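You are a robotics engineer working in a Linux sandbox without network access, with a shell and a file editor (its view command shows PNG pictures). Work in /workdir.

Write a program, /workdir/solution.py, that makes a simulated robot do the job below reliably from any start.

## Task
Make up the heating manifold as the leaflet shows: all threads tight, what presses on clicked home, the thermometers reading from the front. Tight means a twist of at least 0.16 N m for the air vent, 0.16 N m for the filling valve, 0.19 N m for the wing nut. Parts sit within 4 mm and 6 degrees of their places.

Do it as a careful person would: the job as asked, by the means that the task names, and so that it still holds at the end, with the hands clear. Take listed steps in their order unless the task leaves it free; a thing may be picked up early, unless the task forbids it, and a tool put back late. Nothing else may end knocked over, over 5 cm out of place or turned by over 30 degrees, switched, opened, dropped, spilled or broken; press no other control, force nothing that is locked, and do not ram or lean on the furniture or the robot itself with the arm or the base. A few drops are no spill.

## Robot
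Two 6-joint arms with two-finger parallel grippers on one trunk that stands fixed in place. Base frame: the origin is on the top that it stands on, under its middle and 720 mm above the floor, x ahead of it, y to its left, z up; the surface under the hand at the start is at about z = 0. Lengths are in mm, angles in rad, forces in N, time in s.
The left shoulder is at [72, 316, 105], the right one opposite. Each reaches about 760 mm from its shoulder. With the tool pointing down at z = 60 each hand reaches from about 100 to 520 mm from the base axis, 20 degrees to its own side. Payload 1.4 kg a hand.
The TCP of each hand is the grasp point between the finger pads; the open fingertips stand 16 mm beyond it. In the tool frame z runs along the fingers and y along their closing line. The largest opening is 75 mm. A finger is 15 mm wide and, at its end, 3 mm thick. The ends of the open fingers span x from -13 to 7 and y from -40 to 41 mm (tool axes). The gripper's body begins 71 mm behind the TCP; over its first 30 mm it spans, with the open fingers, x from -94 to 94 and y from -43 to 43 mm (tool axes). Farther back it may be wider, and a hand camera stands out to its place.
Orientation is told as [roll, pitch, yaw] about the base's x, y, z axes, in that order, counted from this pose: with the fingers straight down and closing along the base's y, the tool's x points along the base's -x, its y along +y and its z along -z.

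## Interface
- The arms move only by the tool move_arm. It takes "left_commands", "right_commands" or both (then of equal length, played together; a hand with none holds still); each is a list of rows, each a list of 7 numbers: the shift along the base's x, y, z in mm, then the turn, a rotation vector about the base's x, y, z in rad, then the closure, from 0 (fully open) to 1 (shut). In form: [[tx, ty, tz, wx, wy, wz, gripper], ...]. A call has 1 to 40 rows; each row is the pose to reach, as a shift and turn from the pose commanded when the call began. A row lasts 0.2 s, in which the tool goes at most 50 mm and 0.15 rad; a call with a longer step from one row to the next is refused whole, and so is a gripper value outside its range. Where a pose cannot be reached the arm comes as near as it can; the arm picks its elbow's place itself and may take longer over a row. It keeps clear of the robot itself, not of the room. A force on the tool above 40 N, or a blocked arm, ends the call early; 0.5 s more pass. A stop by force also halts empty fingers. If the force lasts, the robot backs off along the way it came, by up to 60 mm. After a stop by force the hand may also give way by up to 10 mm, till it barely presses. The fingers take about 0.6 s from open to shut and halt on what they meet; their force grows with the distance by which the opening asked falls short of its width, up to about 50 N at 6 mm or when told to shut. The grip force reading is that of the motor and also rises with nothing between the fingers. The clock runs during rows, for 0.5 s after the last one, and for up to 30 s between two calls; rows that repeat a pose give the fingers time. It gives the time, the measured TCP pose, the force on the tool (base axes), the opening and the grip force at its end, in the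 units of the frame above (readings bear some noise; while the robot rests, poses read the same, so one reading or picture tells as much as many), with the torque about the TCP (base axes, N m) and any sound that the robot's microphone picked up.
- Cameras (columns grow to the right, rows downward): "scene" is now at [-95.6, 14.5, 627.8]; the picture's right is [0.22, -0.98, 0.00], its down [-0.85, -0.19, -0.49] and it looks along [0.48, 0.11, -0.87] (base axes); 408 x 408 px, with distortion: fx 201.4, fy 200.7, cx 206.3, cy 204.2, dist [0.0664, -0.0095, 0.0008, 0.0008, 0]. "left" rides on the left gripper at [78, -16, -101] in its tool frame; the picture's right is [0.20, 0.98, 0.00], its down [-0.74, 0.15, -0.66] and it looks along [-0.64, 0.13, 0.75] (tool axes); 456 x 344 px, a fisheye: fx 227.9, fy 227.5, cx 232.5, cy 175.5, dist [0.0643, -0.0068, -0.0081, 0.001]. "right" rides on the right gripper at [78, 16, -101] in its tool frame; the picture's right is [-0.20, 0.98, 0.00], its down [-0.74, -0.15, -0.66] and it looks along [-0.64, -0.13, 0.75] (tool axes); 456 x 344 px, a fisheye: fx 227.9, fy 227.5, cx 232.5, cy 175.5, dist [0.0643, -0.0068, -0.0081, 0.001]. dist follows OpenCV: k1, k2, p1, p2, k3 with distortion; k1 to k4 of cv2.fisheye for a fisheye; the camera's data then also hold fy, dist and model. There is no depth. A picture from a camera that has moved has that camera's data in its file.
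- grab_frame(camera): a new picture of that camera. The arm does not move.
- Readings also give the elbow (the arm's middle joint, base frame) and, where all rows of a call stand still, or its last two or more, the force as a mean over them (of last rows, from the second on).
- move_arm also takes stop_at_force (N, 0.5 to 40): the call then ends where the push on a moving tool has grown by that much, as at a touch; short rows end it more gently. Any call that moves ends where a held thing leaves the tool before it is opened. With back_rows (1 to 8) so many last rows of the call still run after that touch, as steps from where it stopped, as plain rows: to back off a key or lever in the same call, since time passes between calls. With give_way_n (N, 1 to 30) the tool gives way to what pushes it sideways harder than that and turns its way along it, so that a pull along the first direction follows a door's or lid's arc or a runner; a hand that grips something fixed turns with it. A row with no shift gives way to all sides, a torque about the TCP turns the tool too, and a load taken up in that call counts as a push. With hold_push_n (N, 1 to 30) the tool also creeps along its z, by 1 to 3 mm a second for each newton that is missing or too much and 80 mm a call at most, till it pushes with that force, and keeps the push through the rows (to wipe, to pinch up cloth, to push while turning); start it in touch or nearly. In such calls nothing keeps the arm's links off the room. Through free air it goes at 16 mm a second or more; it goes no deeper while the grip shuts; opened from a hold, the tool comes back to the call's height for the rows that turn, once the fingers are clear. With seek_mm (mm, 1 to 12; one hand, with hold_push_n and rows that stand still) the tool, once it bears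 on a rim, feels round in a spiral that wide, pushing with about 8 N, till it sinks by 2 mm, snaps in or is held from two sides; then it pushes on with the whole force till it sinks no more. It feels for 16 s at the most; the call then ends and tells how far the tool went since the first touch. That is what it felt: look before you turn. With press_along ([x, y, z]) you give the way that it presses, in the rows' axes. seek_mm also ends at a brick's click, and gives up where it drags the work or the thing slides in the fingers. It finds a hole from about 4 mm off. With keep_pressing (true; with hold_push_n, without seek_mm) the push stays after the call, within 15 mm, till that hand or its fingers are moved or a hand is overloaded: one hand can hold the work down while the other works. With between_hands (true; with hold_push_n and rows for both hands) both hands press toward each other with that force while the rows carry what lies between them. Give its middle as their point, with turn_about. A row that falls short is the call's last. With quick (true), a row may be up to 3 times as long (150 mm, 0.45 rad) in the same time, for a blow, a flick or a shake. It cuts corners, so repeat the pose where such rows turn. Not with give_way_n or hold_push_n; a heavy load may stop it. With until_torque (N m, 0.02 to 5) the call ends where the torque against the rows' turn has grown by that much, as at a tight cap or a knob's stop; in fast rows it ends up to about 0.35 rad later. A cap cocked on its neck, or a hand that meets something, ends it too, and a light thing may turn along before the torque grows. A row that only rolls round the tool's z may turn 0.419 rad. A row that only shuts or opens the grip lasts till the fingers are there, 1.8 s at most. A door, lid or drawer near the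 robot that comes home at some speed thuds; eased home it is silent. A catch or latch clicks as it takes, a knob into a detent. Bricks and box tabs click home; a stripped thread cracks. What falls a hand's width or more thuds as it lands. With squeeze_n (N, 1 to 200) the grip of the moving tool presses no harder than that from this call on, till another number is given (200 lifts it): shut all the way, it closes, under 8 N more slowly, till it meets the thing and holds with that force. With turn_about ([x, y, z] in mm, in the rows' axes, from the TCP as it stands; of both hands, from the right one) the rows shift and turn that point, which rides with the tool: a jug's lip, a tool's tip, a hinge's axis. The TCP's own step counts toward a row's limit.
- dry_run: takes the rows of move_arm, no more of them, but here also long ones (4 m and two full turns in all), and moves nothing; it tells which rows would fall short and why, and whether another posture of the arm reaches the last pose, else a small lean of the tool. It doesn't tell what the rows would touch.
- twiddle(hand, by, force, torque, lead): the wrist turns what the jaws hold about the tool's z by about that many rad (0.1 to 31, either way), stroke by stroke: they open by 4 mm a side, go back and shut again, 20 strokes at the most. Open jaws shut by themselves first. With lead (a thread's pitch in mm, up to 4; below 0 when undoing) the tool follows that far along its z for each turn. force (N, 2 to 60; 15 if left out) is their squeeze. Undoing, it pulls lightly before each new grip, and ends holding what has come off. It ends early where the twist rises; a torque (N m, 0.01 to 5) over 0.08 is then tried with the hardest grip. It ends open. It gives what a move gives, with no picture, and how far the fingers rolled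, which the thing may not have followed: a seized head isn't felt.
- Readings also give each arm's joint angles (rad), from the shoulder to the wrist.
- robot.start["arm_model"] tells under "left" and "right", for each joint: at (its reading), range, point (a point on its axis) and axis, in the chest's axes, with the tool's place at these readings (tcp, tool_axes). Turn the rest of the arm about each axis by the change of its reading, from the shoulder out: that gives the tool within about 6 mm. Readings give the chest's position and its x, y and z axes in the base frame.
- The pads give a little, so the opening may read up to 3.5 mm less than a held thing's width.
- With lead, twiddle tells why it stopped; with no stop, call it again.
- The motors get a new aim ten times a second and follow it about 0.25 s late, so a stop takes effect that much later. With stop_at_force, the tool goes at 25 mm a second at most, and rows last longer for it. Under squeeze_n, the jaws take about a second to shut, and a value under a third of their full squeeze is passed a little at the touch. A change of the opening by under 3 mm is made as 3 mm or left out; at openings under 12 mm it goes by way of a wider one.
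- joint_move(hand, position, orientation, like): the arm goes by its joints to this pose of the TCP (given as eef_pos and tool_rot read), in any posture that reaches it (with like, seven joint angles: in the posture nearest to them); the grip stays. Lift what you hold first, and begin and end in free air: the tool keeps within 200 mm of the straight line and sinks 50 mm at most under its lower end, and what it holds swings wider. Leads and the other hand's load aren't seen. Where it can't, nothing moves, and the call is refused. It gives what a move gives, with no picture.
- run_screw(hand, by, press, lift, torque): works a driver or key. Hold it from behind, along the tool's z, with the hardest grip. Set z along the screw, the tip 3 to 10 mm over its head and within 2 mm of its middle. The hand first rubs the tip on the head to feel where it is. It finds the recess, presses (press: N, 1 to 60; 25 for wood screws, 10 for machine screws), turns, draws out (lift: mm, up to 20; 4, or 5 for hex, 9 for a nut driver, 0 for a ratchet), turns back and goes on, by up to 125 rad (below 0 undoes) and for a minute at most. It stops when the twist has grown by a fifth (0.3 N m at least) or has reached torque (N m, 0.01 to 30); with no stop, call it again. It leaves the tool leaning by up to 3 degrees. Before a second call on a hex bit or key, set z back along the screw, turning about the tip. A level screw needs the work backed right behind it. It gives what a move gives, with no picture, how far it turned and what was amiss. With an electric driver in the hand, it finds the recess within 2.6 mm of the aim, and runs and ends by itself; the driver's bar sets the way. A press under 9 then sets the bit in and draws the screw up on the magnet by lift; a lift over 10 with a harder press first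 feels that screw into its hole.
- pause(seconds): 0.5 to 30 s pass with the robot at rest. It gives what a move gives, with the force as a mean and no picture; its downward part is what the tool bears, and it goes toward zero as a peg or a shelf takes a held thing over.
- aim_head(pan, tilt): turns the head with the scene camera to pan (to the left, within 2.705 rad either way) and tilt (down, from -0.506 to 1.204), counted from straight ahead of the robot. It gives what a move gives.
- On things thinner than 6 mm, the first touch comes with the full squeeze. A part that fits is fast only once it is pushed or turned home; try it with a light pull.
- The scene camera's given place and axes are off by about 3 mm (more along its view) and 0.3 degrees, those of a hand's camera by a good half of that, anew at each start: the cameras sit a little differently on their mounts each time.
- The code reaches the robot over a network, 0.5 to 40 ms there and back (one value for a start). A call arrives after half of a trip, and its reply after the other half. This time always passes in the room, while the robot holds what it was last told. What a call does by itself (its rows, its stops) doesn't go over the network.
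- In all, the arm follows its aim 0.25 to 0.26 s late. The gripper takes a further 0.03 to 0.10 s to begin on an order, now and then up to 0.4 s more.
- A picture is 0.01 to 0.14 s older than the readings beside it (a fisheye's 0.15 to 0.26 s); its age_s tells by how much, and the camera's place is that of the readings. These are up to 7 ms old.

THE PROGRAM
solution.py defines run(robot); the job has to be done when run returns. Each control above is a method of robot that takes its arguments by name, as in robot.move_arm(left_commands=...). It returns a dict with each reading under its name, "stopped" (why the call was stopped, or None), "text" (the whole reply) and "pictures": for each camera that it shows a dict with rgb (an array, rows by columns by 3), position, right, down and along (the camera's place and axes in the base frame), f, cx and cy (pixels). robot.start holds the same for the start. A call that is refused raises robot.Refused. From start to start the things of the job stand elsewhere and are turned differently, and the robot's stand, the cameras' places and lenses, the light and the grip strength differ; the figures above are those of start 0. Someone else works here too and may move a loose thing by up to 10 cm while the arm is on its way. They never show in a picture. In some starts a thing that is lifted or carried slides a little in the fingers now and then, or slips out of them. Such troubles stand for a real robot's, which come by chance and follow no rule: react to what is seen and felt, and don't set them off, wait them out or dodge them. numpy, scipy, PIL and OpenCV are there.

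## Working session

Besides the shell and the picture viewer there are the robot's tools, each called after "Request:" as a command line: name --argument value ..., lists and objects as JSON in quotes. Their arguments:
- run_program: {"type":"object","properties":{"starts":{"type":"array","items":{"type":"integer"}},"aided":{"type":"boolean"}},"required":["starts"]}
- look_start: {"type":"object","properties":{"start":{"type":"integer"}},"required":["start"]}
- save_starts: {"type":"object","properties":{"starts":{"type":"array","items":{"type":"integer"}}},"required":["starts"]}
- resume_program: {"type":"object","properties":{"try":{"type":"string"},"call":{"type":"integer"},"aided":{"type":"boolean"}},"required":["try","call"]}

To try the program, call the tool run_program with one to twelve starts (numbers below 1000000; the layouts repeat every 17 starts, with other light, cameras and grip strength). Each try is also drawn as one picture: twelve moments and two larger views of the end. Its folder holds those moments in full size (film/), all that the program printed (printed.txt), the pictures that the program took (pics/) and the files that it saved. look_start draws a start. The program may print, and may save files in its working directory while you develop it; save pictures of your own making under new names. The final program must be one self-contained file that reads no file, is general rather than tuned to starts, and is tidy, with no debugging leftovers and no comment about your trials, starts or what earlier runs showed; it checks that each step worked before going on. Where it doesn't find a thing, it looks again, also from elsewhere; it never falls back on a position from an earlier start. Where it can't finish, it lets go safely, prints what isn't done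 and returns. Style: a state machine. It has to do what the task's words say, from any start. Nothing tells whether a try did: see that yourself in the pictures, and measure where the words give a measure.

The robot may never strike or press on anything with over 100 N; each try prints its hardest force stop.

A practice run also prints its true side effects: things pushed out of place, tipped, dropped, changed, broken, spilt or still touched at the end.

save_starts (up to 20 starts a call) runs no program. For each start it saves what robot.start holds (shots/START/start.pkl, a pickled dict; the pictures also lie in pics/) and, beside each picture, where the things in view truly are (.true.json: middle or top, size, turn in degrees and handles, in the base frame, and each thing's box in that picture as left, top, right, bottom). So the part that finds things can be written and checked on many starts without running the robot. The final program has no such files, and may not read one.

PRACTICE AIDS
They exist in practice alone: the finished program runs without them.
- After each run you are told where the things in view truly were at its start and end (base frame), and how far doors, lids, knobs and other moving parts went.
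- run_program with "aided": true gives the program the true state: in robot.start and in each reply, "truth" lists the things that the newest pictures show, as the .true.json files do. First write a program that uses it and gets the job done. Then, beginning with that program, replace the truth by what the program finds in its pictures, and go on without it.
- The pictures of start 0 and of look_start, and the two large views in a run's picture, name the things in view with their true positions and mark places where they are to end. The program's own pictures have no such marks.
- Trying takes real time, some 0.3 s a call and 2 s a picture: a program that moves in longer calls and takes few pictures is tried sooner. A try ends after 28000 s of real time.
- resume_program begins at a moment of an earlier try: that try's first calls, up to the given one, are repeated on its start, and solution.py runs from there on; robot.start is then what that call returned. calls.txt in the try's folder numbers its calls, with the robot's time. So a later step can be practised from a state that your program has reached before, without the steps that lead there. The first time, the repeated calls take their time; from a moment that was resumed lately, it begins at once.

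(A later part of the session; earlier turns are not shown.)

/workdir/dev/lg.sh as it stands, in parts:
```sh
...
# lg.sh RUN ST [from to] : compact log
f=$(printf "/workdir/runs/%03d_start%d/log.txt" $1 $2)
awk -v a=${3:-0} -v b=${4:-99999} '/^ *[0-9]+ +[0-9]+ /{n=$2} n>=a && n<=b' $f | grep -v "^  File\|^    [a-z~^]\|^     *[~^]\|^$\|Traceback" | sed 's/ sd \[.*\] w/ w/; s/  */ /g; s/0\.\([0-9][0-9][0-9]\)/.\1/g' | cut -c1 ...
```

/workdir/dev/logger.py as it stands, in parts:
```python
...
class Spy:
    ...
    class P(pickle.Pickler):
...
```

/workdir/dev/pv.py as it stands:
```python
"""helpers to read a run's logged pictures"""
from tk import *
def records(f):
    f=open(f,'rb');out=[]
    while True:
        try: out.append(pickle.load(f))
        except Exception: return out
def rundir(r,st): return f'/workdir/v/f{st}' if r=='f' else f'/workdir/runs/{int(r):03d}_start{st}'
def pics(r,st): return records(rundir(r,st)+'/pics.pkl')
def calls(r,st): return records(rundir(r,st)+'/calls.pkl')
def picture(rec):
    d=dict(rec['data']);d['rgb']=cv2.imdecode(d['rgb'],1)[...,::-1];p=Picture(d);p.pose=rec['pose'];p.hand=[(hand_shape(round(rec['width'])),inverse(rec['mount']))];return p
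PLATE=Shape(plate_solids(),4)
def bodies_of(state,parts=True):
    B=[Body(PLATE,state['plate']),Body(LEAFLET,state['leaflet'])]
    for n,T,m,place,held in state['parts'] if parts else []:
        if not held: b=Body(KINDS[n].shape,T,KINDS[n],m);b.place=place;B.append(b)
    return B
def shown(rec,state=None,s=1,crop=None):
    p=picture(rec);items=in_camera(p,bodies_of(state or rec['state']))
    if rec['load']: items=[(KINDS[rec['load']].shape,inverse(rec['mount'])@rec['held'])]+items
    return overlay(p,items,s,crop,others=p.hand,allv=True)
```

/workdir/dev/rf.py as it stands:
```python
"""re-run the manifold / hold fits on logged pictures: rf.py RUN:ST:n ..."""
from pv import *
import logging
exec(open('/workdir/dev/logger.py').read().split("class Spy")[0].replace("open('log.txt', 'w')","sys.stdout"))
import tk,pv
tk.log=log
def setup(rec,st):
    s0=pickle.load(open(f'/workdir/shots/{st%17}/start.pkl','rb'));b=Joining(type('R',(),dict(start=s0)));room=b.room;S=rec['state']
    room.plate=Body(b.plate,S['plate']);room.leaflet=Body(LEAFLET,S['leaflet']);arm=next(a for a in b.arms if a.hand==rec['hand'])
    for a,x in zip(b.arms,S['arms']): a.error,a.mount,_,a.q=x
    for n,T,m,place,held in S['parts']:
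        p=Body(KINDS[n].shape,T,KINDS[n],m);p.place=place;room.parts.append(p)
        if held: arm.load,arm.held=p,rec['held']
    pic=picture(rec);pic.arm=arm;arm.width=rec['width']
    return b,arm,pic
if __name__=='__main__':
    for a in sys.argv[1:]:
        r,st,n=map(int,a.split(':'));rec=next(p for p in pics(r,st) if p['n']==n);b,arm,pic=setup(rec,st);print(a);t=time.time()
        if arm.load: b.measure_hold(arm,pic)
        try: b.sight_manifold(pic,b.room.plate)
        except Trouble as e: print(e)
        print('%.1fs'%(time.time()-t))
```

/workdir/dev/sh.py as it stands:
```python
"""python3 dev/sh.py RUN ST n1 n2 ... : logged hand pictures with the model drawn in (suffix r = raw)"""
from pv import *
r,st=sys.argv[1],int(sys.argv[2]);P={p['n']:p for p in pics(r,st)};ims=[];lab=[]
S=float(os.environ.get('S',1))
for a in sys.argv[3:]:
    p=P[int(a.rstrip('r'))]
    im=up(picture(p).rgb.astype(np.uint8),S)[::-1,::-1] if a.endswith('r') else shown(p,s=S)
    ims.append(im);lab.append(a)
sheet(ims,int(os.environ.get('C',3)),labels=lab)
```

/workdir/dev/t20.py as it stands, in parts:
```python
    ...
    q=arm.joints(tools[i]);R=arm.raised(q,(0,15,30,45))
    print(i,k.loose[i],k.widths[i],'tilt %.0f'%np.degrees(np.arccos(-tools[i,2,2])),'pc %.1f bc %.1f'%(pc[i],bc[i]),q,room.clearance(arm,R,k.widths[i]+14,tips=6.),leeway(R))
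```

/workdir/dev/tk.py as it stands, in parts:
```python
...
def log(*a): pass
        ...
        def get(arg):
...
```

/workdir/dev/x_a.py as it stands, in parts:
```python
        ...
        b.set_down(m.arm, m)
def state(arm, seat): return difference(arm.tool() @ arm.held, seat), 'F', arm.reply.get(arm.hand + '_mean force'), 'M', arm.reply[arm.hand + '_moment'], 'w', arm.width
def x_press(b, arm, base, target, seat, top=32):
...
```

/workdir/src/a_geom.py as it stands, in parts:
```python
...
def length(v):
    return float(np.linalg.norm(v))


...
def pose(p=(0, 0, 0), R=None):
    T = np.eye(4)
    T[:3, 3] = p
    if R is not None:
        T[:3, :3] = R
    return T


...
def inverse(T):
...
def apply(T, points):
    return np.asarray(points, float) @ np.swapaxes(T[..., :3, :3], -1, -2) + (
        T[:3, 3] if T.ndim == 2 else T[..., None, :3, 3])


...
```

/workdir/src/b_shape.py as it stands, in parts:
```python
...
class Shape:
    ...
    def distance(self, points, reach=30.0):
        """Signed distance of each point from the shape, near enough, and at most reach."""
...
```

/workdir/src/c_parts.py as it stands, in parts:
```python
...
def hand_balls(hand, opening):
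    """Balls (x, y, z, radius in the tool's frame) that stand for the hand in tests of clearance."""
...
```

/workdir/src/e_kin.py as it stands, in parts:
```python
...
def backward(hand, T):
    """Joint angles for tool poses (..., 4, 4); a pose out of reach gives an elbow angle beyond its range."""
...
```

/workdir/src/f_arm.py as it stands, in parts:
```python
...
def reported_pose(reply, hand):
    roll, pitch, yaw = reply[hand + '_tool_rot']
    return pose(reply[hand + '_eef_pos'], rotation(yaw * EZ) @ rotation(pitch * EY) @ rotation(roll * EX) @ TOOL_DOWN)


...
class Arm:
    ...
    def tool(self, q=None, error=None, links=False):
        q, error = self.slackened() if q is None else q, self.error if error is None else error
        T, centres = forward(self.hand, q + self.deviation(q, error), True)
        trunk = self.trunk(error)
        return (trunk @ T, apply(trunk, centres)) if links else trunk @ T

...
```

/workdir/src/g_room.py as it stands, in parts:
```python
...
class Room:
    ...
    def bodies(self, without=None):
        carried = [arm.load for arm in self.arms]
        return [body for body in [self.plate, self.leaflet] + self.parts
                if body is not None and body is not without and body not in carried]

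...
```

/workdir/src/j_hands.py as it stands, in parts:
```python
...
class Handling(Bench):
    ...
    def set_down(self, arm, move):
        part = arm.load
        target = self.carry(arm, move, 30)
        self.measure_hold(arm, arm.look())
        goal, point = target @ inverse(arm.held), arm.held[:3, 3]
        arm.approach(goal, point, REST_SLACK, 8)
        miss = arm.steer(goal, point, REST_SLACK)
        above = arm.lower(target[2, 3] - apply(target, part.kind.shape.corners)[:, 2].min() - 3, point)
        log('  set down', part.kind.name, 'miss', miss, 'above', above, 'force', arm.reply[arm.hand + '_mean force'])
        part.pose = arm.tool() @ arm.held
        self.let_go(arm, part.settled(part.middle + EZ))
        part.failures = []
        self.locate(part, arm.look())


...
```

View /workdir/v/a.png

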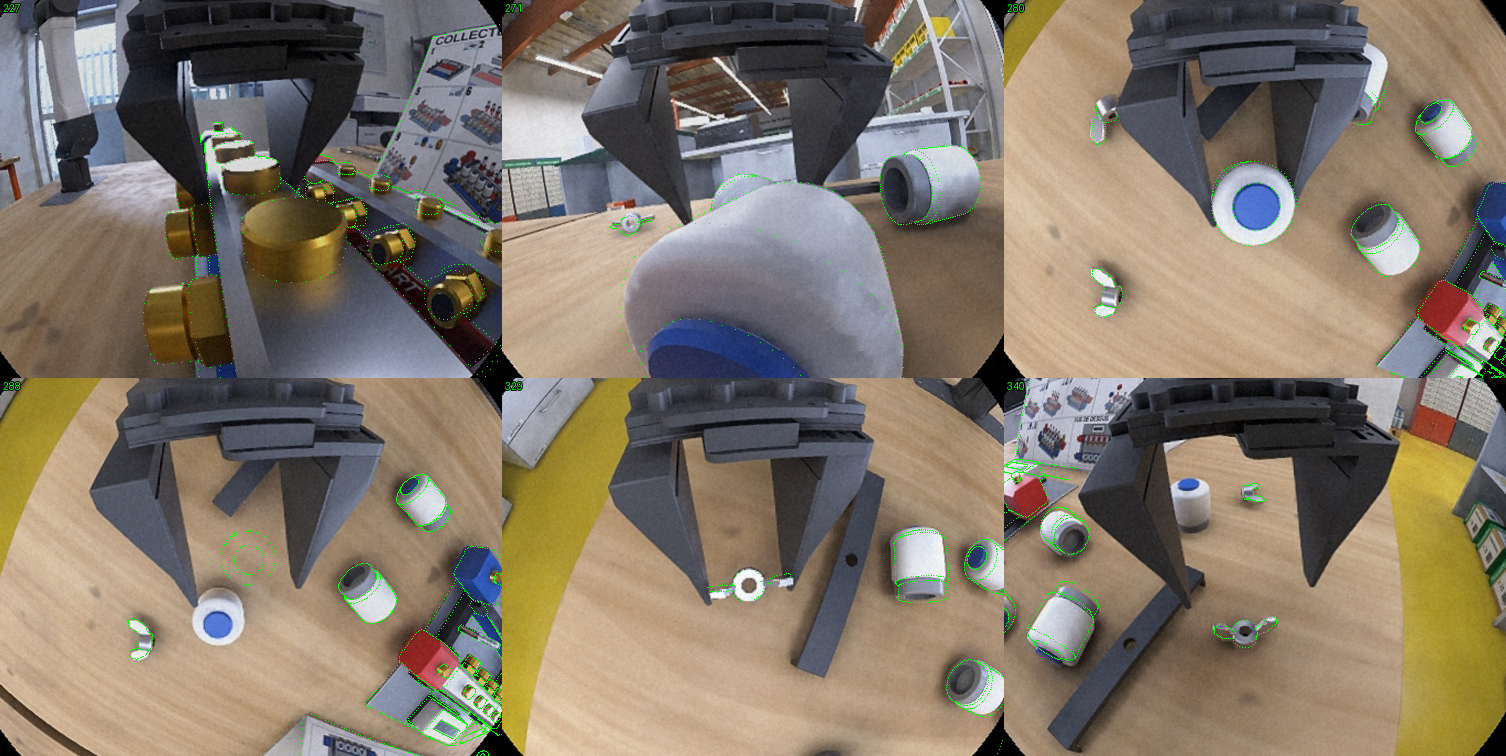

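```bash
cd /workdir/dev; export OMP_NUM_THREADS=1; cat > t21.py <<'EOF'
from rf import *
r,st,n,m=map(int,sys.argv[1:5])
rec=next(p for p in pics(r,st) if p['n']==n);b,arm,pic=setup(rec,st)
o=next(c[3] for c in calls(r,st) if c[0]==m);arm.q=backward(arm.hand,reported_pose(o,arm.hand));T=arm.tool();print(arm.error);print(T.round(2));print((T@arm.held).round(2))
B=hand_balls(arm.hand,round(arm.width));P=apply(T,B[:,:3])
print('lowest',B[np.argsort(P[:,2]-B[:,3])[:3]],np.sort(P[:,2]-B[:,3])[:3])
for body in b.room.bodies():
    d=body.shape.distance(apply(inverse(body.pose),P),60)-B[:,3]
    if d.min()<25: print(body.kind and body.kind.name,body.pose[:3,3],d.min(),B[d.argmin()])
print(apply(inverse(T),[(442,-315,40),(365,-410,40),(384,-467,17),(384,-400,17),(384,-530,17)]))
EOF
python3 t21.py 13 6 280 284; cat ev.py replay.py; python3 ev.py 13 2 4 6 1
```

```text
[ 0.015  0.02  -0.018  0.007  0.017 -0.098  4.789  4.754 -0.535 -0.004 -0.016 -0.007  0.001  0.013  0.007]
[[   0.49    0.69    0.53  478.8 ]
 [   0.48   -0.72    0.51 -431.26]
 [   0.73    0.01   -0.68   51.23]
 [   0.      0.      0.      1.  ]]
[[   0.72   -0.69   -0.01  481.66]
 [   0.69    0.72   -0.01 -428.46]
 [   0.01   -0.      1.     21.15]
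 [   0.      0.      0.      1.  ]]
lowest [[-82. -32. -81.  12.]
 [-82.   0. -81.  12.]
 [-82.  32. -81.  12.]] [33.884 34.115 34.346]
actuator [ 393.06  -403.188   22.703] 23.0 [-70.55 -38.52 -56.1    0.  ]
[[  29.137 -109.346   46.816]
 [ -53.415  -94.339  -42.144]
 [ -88.146  -40.272  -45.218]
 [ -56.306  -88.527  -11.357]
 [-118.086    5.103  -77.058]]
from pv import *
from crops import truth
def report(r,st):
    S=pickle.load(open(rundir(r,st)+'/state.pkl','rb'));TR=truth(st);e=[];low=[]
    for n,T,m,_,_ in S['parts']:
        c=apply(T,KINDS[n].middle);t=min(TR,key=lambda t:length(t['centre']-c))
        if length(t['centre']-c)<25: e.append((c-t['centre'])[:2])
        if m<.6: low.append('%s %.2f'%(n,m))
    e=np.array(e);print(st,len(S['parts']),len(e),'mean',e.mean(0).round(1),'sd',e.std(0).round(1),'max',np.abs(e-e.mean(0)).max().round(1),low)
    return S
if __name__=='__main__':
    for st in sys.argv[2:]: report(sys.argv[1],int(st))
"""replays the survey pictures of a run through the present code"""
from ev import *
def replay(r,st,verbose=False):
    P=pics(r,st);S=pickle.load(open(rundir(r,st)+'/state.pkl','rb'));s0=pickle.load(open(f'/workdir/shots/{st%17}/start.pkl','rb'))
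    b=Bench(type('R',(),dict(start=s0)));b.room.plate=Body(b.plate,S['plate']);b.room.leaflet=Body(LEAFLET,S['leaflet']);C=calls(r,st)
    for arm in b.arms:
        R=[x for x in P if x['hand']==arm.hand];arm.mount=R[0]['mount'];cal=[x for x in R[1:] if np.allclose(x['mount'],arm.mount)];L=[]
        for x in R[1:]:
            p=picture(x);p.arm,p.q,p.opening=arm,x['q'],x['width'];p.n=x['n'];L.append(p)
        found=0
        for p in L[:len(cal)]: found+=b.sight_plate(p,found<3)
        arm.find_mount(L[:len(cal)]);b.recalibrate()
        for p in L: b.take_in(p,list(KINDS.values()),b.room.on_bench)
    TR=truth(st);e=[];print(st,found,b.calibration.errors)
    for p in sorted(b.room.parts,key=lambda p:(p.kind.name,-p.merit)):
        t=min(TR,key=lambda t:length(t['centre']-p.middle));d=p.middle-t['centre']
        if length(d)<25 and p.merit>.25 and 'bar' not in p.kind.name: e.append(np.r_[t['centre'][:2],d[:2]])
        if verbose or p.merit<.65 and p.merit>.2: print('   ',p.kind.name,'%.2f'%p.merit,p.middle.round(),d.round(1)[:2],len(p.views),p.picture.n,round(length(p.fit.pose[:3,3])))
    e=np.array(e);A=np.zeros((len(e),2,3));A[:,0,0]=A[:,1,1]=1;A[:,0,2]=-e[:,1];A[:,1,2]=e[:,0];res=e[:,2:]-A@np.linalg.lstsq(A.reshape(-1,3),e[:,2:].ravel(),rcond=None)[0]
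    print('   n',len(e),'rms',res.std(0).round(1),'max',np.abs(res).max().round(1));return b
if __name__=='__main__':
    for a in sys.argv[1:]: r,st=a.split(':');replay(r,int(st))
2 19 14 mean [-1.2 -3.4] sd [3.7 5.1] max 10.6 ['blue bar 0.40', 'clamp 0.59', 'air vent 0.57', 'filling valve 0.32', 'wing nut 0.44', 'wing nut 0.14']
4 17 15 mean [0.2 1.2] sd [4.4 6.2] max 12.9 ['red bar 0.46', 'blue bar 0.42', 'clamp 0.38']
6 19 15 mean [3.4 0.9] sd [3.6 4.9] max 12.3 ['blue bar 0.36', 'clamp 0.21', 'air vent 0.47']
1 19 15 mean [3.8 1.9] sd [2.9 3.9] max 9.1 ['clamp 0.48', 'air vent 0.44', 'wing nut 0.51', 'wing nut 0.30']
```

```bash
cd /workdir/dev; export OMP_NUM_THREADS=1; python3 - <<'EOF'
from pv import *
for n,k,kw,o in calls(13,6):
    if 279<=n<=287 and 't' in o: print(n,o['right_eef_pos'],o['right_force'],o['right_moment'],o['right_elbow'],o['left_eef_pos'])
EOF
S=2 C=2 python3 sh.py 13 6 277r 280r
```

```text
279 [474.9, -437.9, 54.1] [-0.4, 0.4, -0.2] [-0.02, 0.01, 0.02] [179.0, -394.2, 334.0] [242.8, 584.9, 350.0]
281 [475.5, -437.3, 51.2] [-4.1, 0.1, 7.0] [-0.42, 0.91, 0.01] [182.1, -395.9, 332.1] [242.8, 584.8, 350.0]
282 [476.9, -438.9, 52.9] [-1.3, -0.2, 1.3] [-0.09, 0.38, -0.13] [182.1, -395.9, 332.1] [242.7, 584.8, 350.0]
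283 [478.0, -439.6, 53.4] [0.2, -1.0, 1.6] [-0.07, 0.31, -0.06] [181.0, -396.0, 331.9] [242.7, 584.8, 350.0]
284 [478.2, -441.2, 51.9] [-4.4, -0.3, 11.5] [-0.7, 1.31, 0.06] [184.1, -399.1, 329.9] [242.7, 584.7, 349.9]
285 [478.4, -443.1, 52.7] [-3.8, -0.9, 11.9] [-0.71, 1.35, 0.21] [185.0, -401.0, 328.0] [242.6, 584.7, 349.9]
286 [480.0, -444.0, 55.2] [0.3, 0.0, 1.8] [-0.08, 0.11, 0.03] [185.0, -401.0, 328.0] [242.6, 584.7, 349.9]
287 [481.9, -443.9, 101.4] [0.6, -0.8, -0.8] [-0.04, 0.01, -0.01] [164.1, -384.0, 342.9] [242.6, 584.7, 349.9]
```

View /workdir/v/a.png

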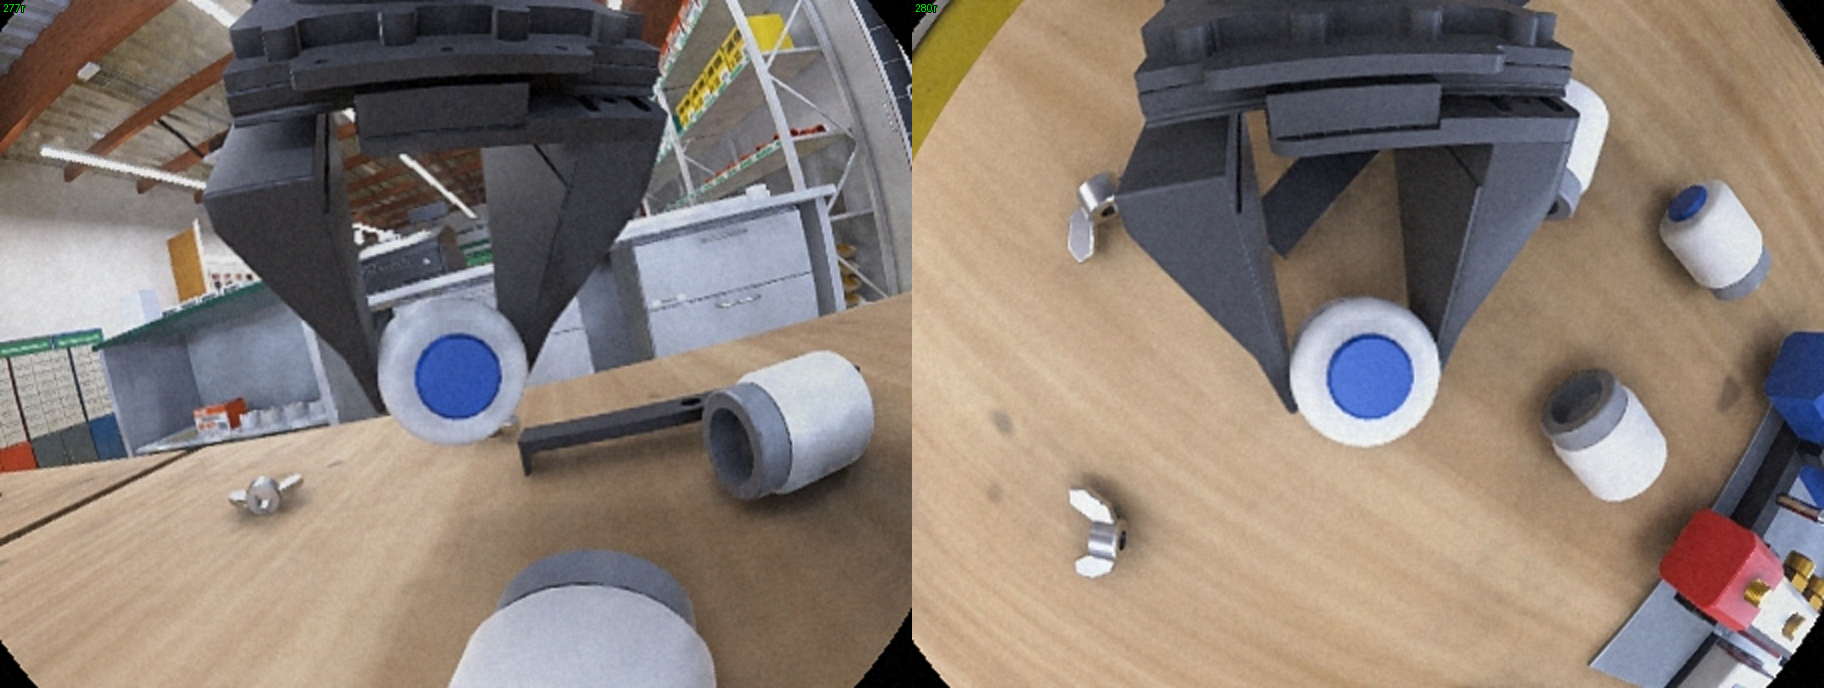

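```bash
cd /workdir/dev; export OMP_NUM_THREADS=1; cat > t22.py <<'EOF'
from rf import *
import re
r=int(sys.argv[1])
for st in map(int,sys.argv[2:]):
    P=pics(r,st);C={c[0]:c[3] for c in calls(r,st)}
    for l in open(rundir(r,st)+'/log.txt'):
        if 'set down' in l or ' grip ' in l:
            m=int(l.split()[1])-(' grip ' in l);rec=[p for p in P if p['n']<=m][-1];b,arm,pic=setup(rec,st)
            while m not in C or 't' not in C[m]: m-=1
            o=C[m];h=arm.hand;arm.q=backward(h,reported_pose(o,h));T=arm.tool()
            if T[2,2]<-.8: continue
            B=hand_balls(h,round(arm.width));z=apply(T,B[:,:3])[:,2]-B[:,3];F=np.array(o.get(h+'_mean force',o[h+'_force']));M=np.array(o[h+'_moment'])*1000
            print(st,m,' '.join(l.split()[2:6]),'tilt %.0f'%np.degrees(np.arccos(-T[2,2])),'xz %.2f'%T[2,0],'body %.1f tips %.1f'%(z[B[:,2]<-12].min(),z[B[:,2]>-12].min()),'part %.1f'%(apply(T@arm.held,arm.load.shape.corners)[:,2].min() if arm.load else 0),'F',F.round(1),'M(tool)',(M@T[:3,:3]).round(),'lever %.0f'%(length(M[:2])/max(F[2],.1)))
EOF
python3 t22.py 13 2 4 6 1; grep -n "gripper\|body" ../start0/*.txt 2>/dev/null | head -3
```

```text
2 127 grip control unit miss tilt 37 xz -0.61 body 34.2 tips 8.7 part 0.0 F [-1.8  0.2  0.2] M(tool) [-17.  37.  13.] lever 212
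2 330 grip actuator miss [-0.5 tilt 46 xz -0.71 body 23.0 tips 11.0 part 0.0 F [-0.8  0.1  0.3] M(tool) [ 23. -28.  -8.] lever 120
2 341 set down actuator miss tilt 47 xz 0.74 body 16.8 tips 20.6 part 2.2 F [-0.6 -0.1  4.9] M(tool) [ 101. -560.    4.] lever 115
4 349 grip actuator miss [1.4 tilt 45 xz -0.71 body 24.9 tips 12.6 part 0.0 F [-0.7  0.4  0.4] M(tool) [  8. -30.  20.] lever 83
4 359 set down actuator miss tilt 47 xz 0.73 body 18.0 tips 21.6 part 5.3 F [-1.7  1.7  7.5] M(tool) [ 171. -888.   39.] lever 119
4 450 grip air vent miss tilt 47 xz -0.73 body 16.7 tips 8.0 part 0.0 F [-1.2 -0.1  2.4] M(tool) [ 47.  63. -49.] lever 39
4 460 set down air vent tilt 45 xz 0.71 body 19.1 tips 18.5 part -1.1 F [-0.3  0.6  2.5] M(tool) [-46. -61.  38.] lever 25
6 130 grip control unit miss tilt 37 xz -0.61 body 36.2 tips 10.6 part 0.0 F [-1.   0.2  0.3] M(tool) [ 21.  -9. -16.] lever 86
6 274 grip actuator miss [1.3 tilt 45 xz -0.71 body 22.8 tips 9.8 part 0.0 F [-0.9  0.   1.1] M(tool) [-19.  -6. -37.] lever 13
6 285 set down actuator miss tilt 48 xz 0.75 body 32.3 tips 37.8 part 21.4 F [-3.8 -0.7 12.2] M(tool) [  414. -1471.   186.] lever 125
6 323 grip wing nut miss tilt 46 xz -0.72 body 14.4 tips 3.9 part 0.0 F [-1.3  0.3  0.4] M(tool) [40. 11.  2.] lever 74
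6 353 grip air vent miss tilt 47 xz -0.73 body 12.1 tips 2.8 part 0.0 F [-1.5  0.1  0. ] M(tool) [-35. -22. -36.] lever 224
6 362 set down air vent tilt 44 xz 0.70 body 21.2 tips 18.7 part -2.5 F [-0.9 -0.1 -0.3] M(tool) [ 32. -21. -26.] lever 224
1 128 grip control unit miss tilt 38 xz -0.61 body 38.0 tips 12.6 part 0.0 F [-0.7 -0.   0.3] M(tool) [-22.  -3.  17.] lever 105
1 371 grip air vent miss tilt 45 xz -0.71 body 15.5 tips 2.8 part 0.0 F [-0.2 -0.4  0.3] M(tool) [  6. -30. -34.] lever 147
1 380 set down air vent tilt 45 xz 0.71 body 19.1 tips 18.3 part 0.0 F [-0.3  1.2  2.3] M(tool) [ 30. -56.  30.] lever 31
```

```bash
cd /workdir && ls -la . src dev runs | head -120 && wc -l src/*.py dev/*.py
```

```text
.:
total 152
drwxr-xr-x 10 agent agent   4096 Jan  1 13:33 .
drwxr-xr-x 22 root  root    4096 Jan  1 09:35 ..
drwxr-xr-x  3 agent agent   4096 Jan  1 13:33 bak
drwxr-xr-x  2 agent agent   4096 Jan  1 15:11 dev
drwxr-xr-x  2 agent agent   4096 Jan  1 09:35 pics
drwxr-xr-x 29 agent agent   4096 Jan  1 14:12 runs
drwxr-xr-x 19 agent agent   4096 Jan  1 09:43 shots
-rw-r--r--  1 agent agent 107466 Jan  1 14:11 solution.py
drwxr-xr-x  2 agent agent   4096 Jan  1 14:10 src
drwxr-xr-x  3 agent agent   4096 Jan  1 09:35 start0
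drwxr-xr-x  4 agent agent   4096 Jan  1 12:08 v

dev:
total 252
drwxr-xr-x  2 agent agent 4096 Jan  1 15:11 .
drwxr-xr-x 10 agent agent 4096 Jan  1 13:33 ..
-rw-r--r--  1 agent agent 4402 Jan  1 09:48 base.py
-rw-r--r--  1 agent agent  843 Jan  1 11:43 c1.py
-rw-r--r--  1 agent agent 3029 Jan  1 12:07 c2.py
-rw-r--r--  1 agent agent 2483 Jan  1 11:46 c3.py
-rw-r--r--  1 agent agent 2722 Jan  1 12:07 c4.py
-rw-r--r--  1 agent agent 3538 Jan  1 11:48 c5.py
-rw-r--r--  1 agent agent 2761 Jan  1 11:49 c6.py
-rw-r--r--  1 agent agent  545 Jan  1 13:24 cl.py
-rw-r--r--  1 agent agent  522 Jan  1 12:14 cls.py
-rw-r--r--  1 agent agent 1640 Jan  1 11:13 crops.py
-rw-r--r--  1 agent agent  604 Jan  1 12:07 ev.py
-rw-r--r--  1 agent agent 1641 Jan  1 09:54 exhead.py
-rw-r--r--  1 agent agent 2834 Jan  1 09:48 expl1.py
-rw-r--r--  1 agent agent 1838 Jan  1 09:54 expl2.py
-rw-r--r--  1 agent agent 3261 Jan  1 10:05 expl3.py
-rw-r--r--  1 agent agent 1066 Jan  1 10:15 expl4.py
-rw-r--r--  1 agent agent 7258 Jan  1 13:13 fake.py
-rw-r--r--  1 agent agent  754 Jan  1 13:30 flex.py
-rw-r--r--  1 agent agent  883 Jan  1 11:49 k1.py
-rw-r--r--  1 agent agent 2711 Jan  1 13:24 lag.py
-rwxr-xr-x  1 agent agent  337 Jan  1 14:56 lg.sh
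-rw-r--r--  1 agent agent 3627 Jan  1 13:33 logger.py
-rwxr-xr-x  1 agent agent   99 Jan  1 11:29 mk.sh
-rw-r--r--  1 agent agent 6770 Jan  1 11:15 models.py
-rw-r--r--  1 agent agent 2033 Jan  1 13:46 p1.py
-rw-r--r--  1 agent agent 1158 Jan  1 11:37 pv.py
-rw-r--r--  1 agent agent 1715 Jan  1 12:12 replay.py
-rw-r--r--  1 agent agent 1185 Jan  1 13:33 rf.py
-rw-r--r--  1 agent agent  460 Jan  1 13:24 sh.py
-rw-r--r--  1 agent agent 1809 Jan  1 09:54 t1.py
-rw-r--r--  1 agent agent  486 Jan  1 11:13 t10.py
-rw-r--r--  1 agent agent  790 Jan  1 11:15 t11.py
-rw-r--r--  1 agent agent 2107 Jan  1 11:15 t12.py
-rw-r--r--  1 agent agent  513 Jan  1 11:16 t13.py
-rw-r--r--  1 agent agent  684 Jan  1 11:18 t14.py
-rw-r--r--  1 agent agent 1710 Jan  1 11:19 t15.py
-rw-r--r--  1 agent agent  924 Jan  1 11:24 t16.py
-rw-r--r--  1 agent agent 1733 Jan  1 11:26 t17.py
-rw-r--r--  1 agent agent 1228 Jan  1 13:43 t18.py
-rw-r--r--  1 agent agent  537 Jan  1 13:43 t19.py
-rw-r--r--  1 agent agent 1524 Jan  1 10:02 t2.py
-rw-r--r--  1 agent agent  832 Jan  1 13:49 t20.py
-rw-r--r--  1 agent agent  710 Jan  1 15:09 t21.py
-rw-r--r--  1 agent agent 1001 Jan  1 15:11 t22.py
-rw-r--r--  1 agent agent 2215 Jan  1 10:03 t3.py
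-rw-r--r--  1 agent agent 1704 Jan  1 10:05 t4.py
-rw-r--r--  1 agent agent  451 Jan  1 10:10 t5.py
-rw-r--r--  1 agent agent  743 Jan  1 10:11 t6.py
-rw-r--r--  1 agent agent  973 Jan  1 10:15 t7.py
-rw-r--r--  1 agent agent  774 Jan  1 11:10 t8.py
-rw-r--r--  1 agent agent 2903 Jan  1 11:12 t9.py
-rw-r--r--  1 agent agent 4199 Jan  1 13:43 tk.py
-rw-r--r--  1 agent agent  697 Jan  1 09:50 vw.py
-rw-r--r--  1 agent agent 5500 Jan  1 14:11 x_a.py
-rw-r--r--  1 agent agent 2359 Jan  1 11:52 x_joint.py
-rw-r--r--  1 agent agent  634 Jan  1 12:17 x_survey.py

runs:
total 116
drwxr-xr-x 29 agent agent 4096 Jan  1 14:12 .
drwxr-xr-x 10 agent agent 4096 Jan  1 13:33 ..
drwxr-xr-x  3 agent agent 4096 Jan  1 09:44 002_start4
drwxr-xr-x  4 agent agent 4096 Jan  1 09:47 003_start0
drwxr-xr-x  4 agent agent 4096 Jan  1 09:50 004_start0
drwxr-xr-x  4 agent agent 4096 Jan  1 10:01 005_start0
drwxr-xr-x  4 agent agent 4096 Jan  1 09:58 005_start2
drwxr-xr-x  4 agent agent 4096 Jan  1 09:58 005_start3
drwxr-xr-x  4 agent agent 4096 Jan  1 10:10 006_start0
drwxr-xr-x  4 agent agent 4096 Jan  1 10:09 006_start3
drwxr-xr-x  4 agent agent 4096 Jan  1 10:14 007_start0
drwxr-xr-x  4 agent agent 4096 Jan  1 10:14 007_start3
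drwxr-xr-x  4 agent agent 4096 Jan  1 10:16 008_start0
drwxr-xr-x  4 agent agent 4096 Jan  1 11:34 009_start0
drwxr-xr-x  4 agent agent 4096 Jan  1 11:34 009_start1
drwxr-xr-x  4 agent agent 4096 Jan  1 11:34 009_start4
drwxr-xr-x  4 agent agent 4096 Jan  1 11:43 010_start0
drwxr-xr-x  4 agent agent 4096 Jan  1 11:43 010_start11
drwxr-xr-x  4 agent agent 4096 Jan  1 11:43 010_start4
drwxr-xr-x  4 agent agent 4096 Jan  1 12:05 011_start10
drwxr-xr-x  4 agent agent 4096 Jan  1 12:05 011_start3
drwxr-xr-x  4 agent agent 4096 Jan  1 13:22 012_start0
drwxr-xr-x  4 agent agent 4096 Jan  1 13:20 012_start2
drwxr-xr-x  4 agent agent 4096 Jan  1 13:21 012_start5
drwxr-xr-x  4 agent agent 4096 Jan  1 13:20 012_start6
drwxr-xr-x  4 agent agent 4096 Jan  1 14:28 013_start1
drwxr-xr-x  4 agent agent 4096 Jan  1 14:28 013_start2
drwxr-xr-x  4 agent agent 4096 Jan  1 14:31 013_start4
drwxr-xr-x  4 agent agent 4096 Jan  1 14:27 013_start6

src:
total 124
drwxr-xr-x  2 agent agent  4096 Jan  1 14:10 .
drwxr-xr-x 10 agent agent  4096 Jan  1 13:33 ..
-rw-r--r--  1 agent agent  2914 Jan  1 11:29 a_geom.py
-rw-r--r--  1 agent agent  7081 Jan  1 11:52 b_shape.py
-rw-r--r--  1 agent agent 11384 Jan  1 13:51 c_parts.py
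-rw-r--r--  1 agent agent 10672 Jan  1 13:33 d_vision.py
-rw-r--r--  1 agent agent  3001 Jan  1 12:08 e_kin.py
-rw-r--r--  1 agent agent 17246 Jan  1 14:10 f_arm.py
-rw-r--r--  1 agent agent 13232 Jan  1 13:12 g_room.py
-rw-r--r--  1 agent agent 13414 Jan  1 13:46 h_plan.py
   108 src/a_geom.py
   136 src/b_shape.py
   206 src/c_parts.py
   199 src/d_vision.py
    61 src/e_kin.py
   325 src/f_arm.py
   239 src/g_room.py
   245 src/h_plan.py
   186 src/i_bench.py
   180 src/j_hands.py
    90 dev/base.py
    11 dev/c1.py
    42 dev/c2.py
    30 dev/c3.py
    36 dev/c4.py
    44 dev/c5.py
    33 dev/c6.py
     8 dev/cl.py
     9 dev/cls.py
    34 dev/crops.py
    12 dev/ev.py
    29 dev/exhead.py
    53 dev/expl1.py
    32 dev/expl2.py
    44 dev/expl3.py
    18 dev/expl4.py
   107 dev/fake.py
    10 dev/flex.py
    14 dev/k1.py
    42 dev/lag.py
    57 dev/logger.py
    90 dev/models.py
    30 dev/p1.py
    22 dev/pv.py
    22 dev/replay.py
    22 dev/rf.py
     9 dev/sh.py
    32 dev/t1.py
    11 dev/t10.py
    12 dev/t11.py
    34 dev/t12.py
     8 dev/t13.py
    10 dev/t14.py
    31 dev/t15.py
    15 dev/t16.py
    20 dev/t17.py
    18 dev/t18.py
     8 dev/t19.py
    28 dev/t2.py
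    10 dev/t20.py
    10 dev/t21.py
    13 dev/t22.py
    43 dev/t3.py
    25 dev/t4.py
     8 dev/t5.py
    13 dev/t6.py
    16 dev/t7.py
    15 dev/t8.py
    52 dev/t9.py
    64 dev/tk.py
    12 dev/vw.py
    83 dev/x_a.py
    29 dev/x_joint.py
     9 dev/x_survey.py
  3464 total
```

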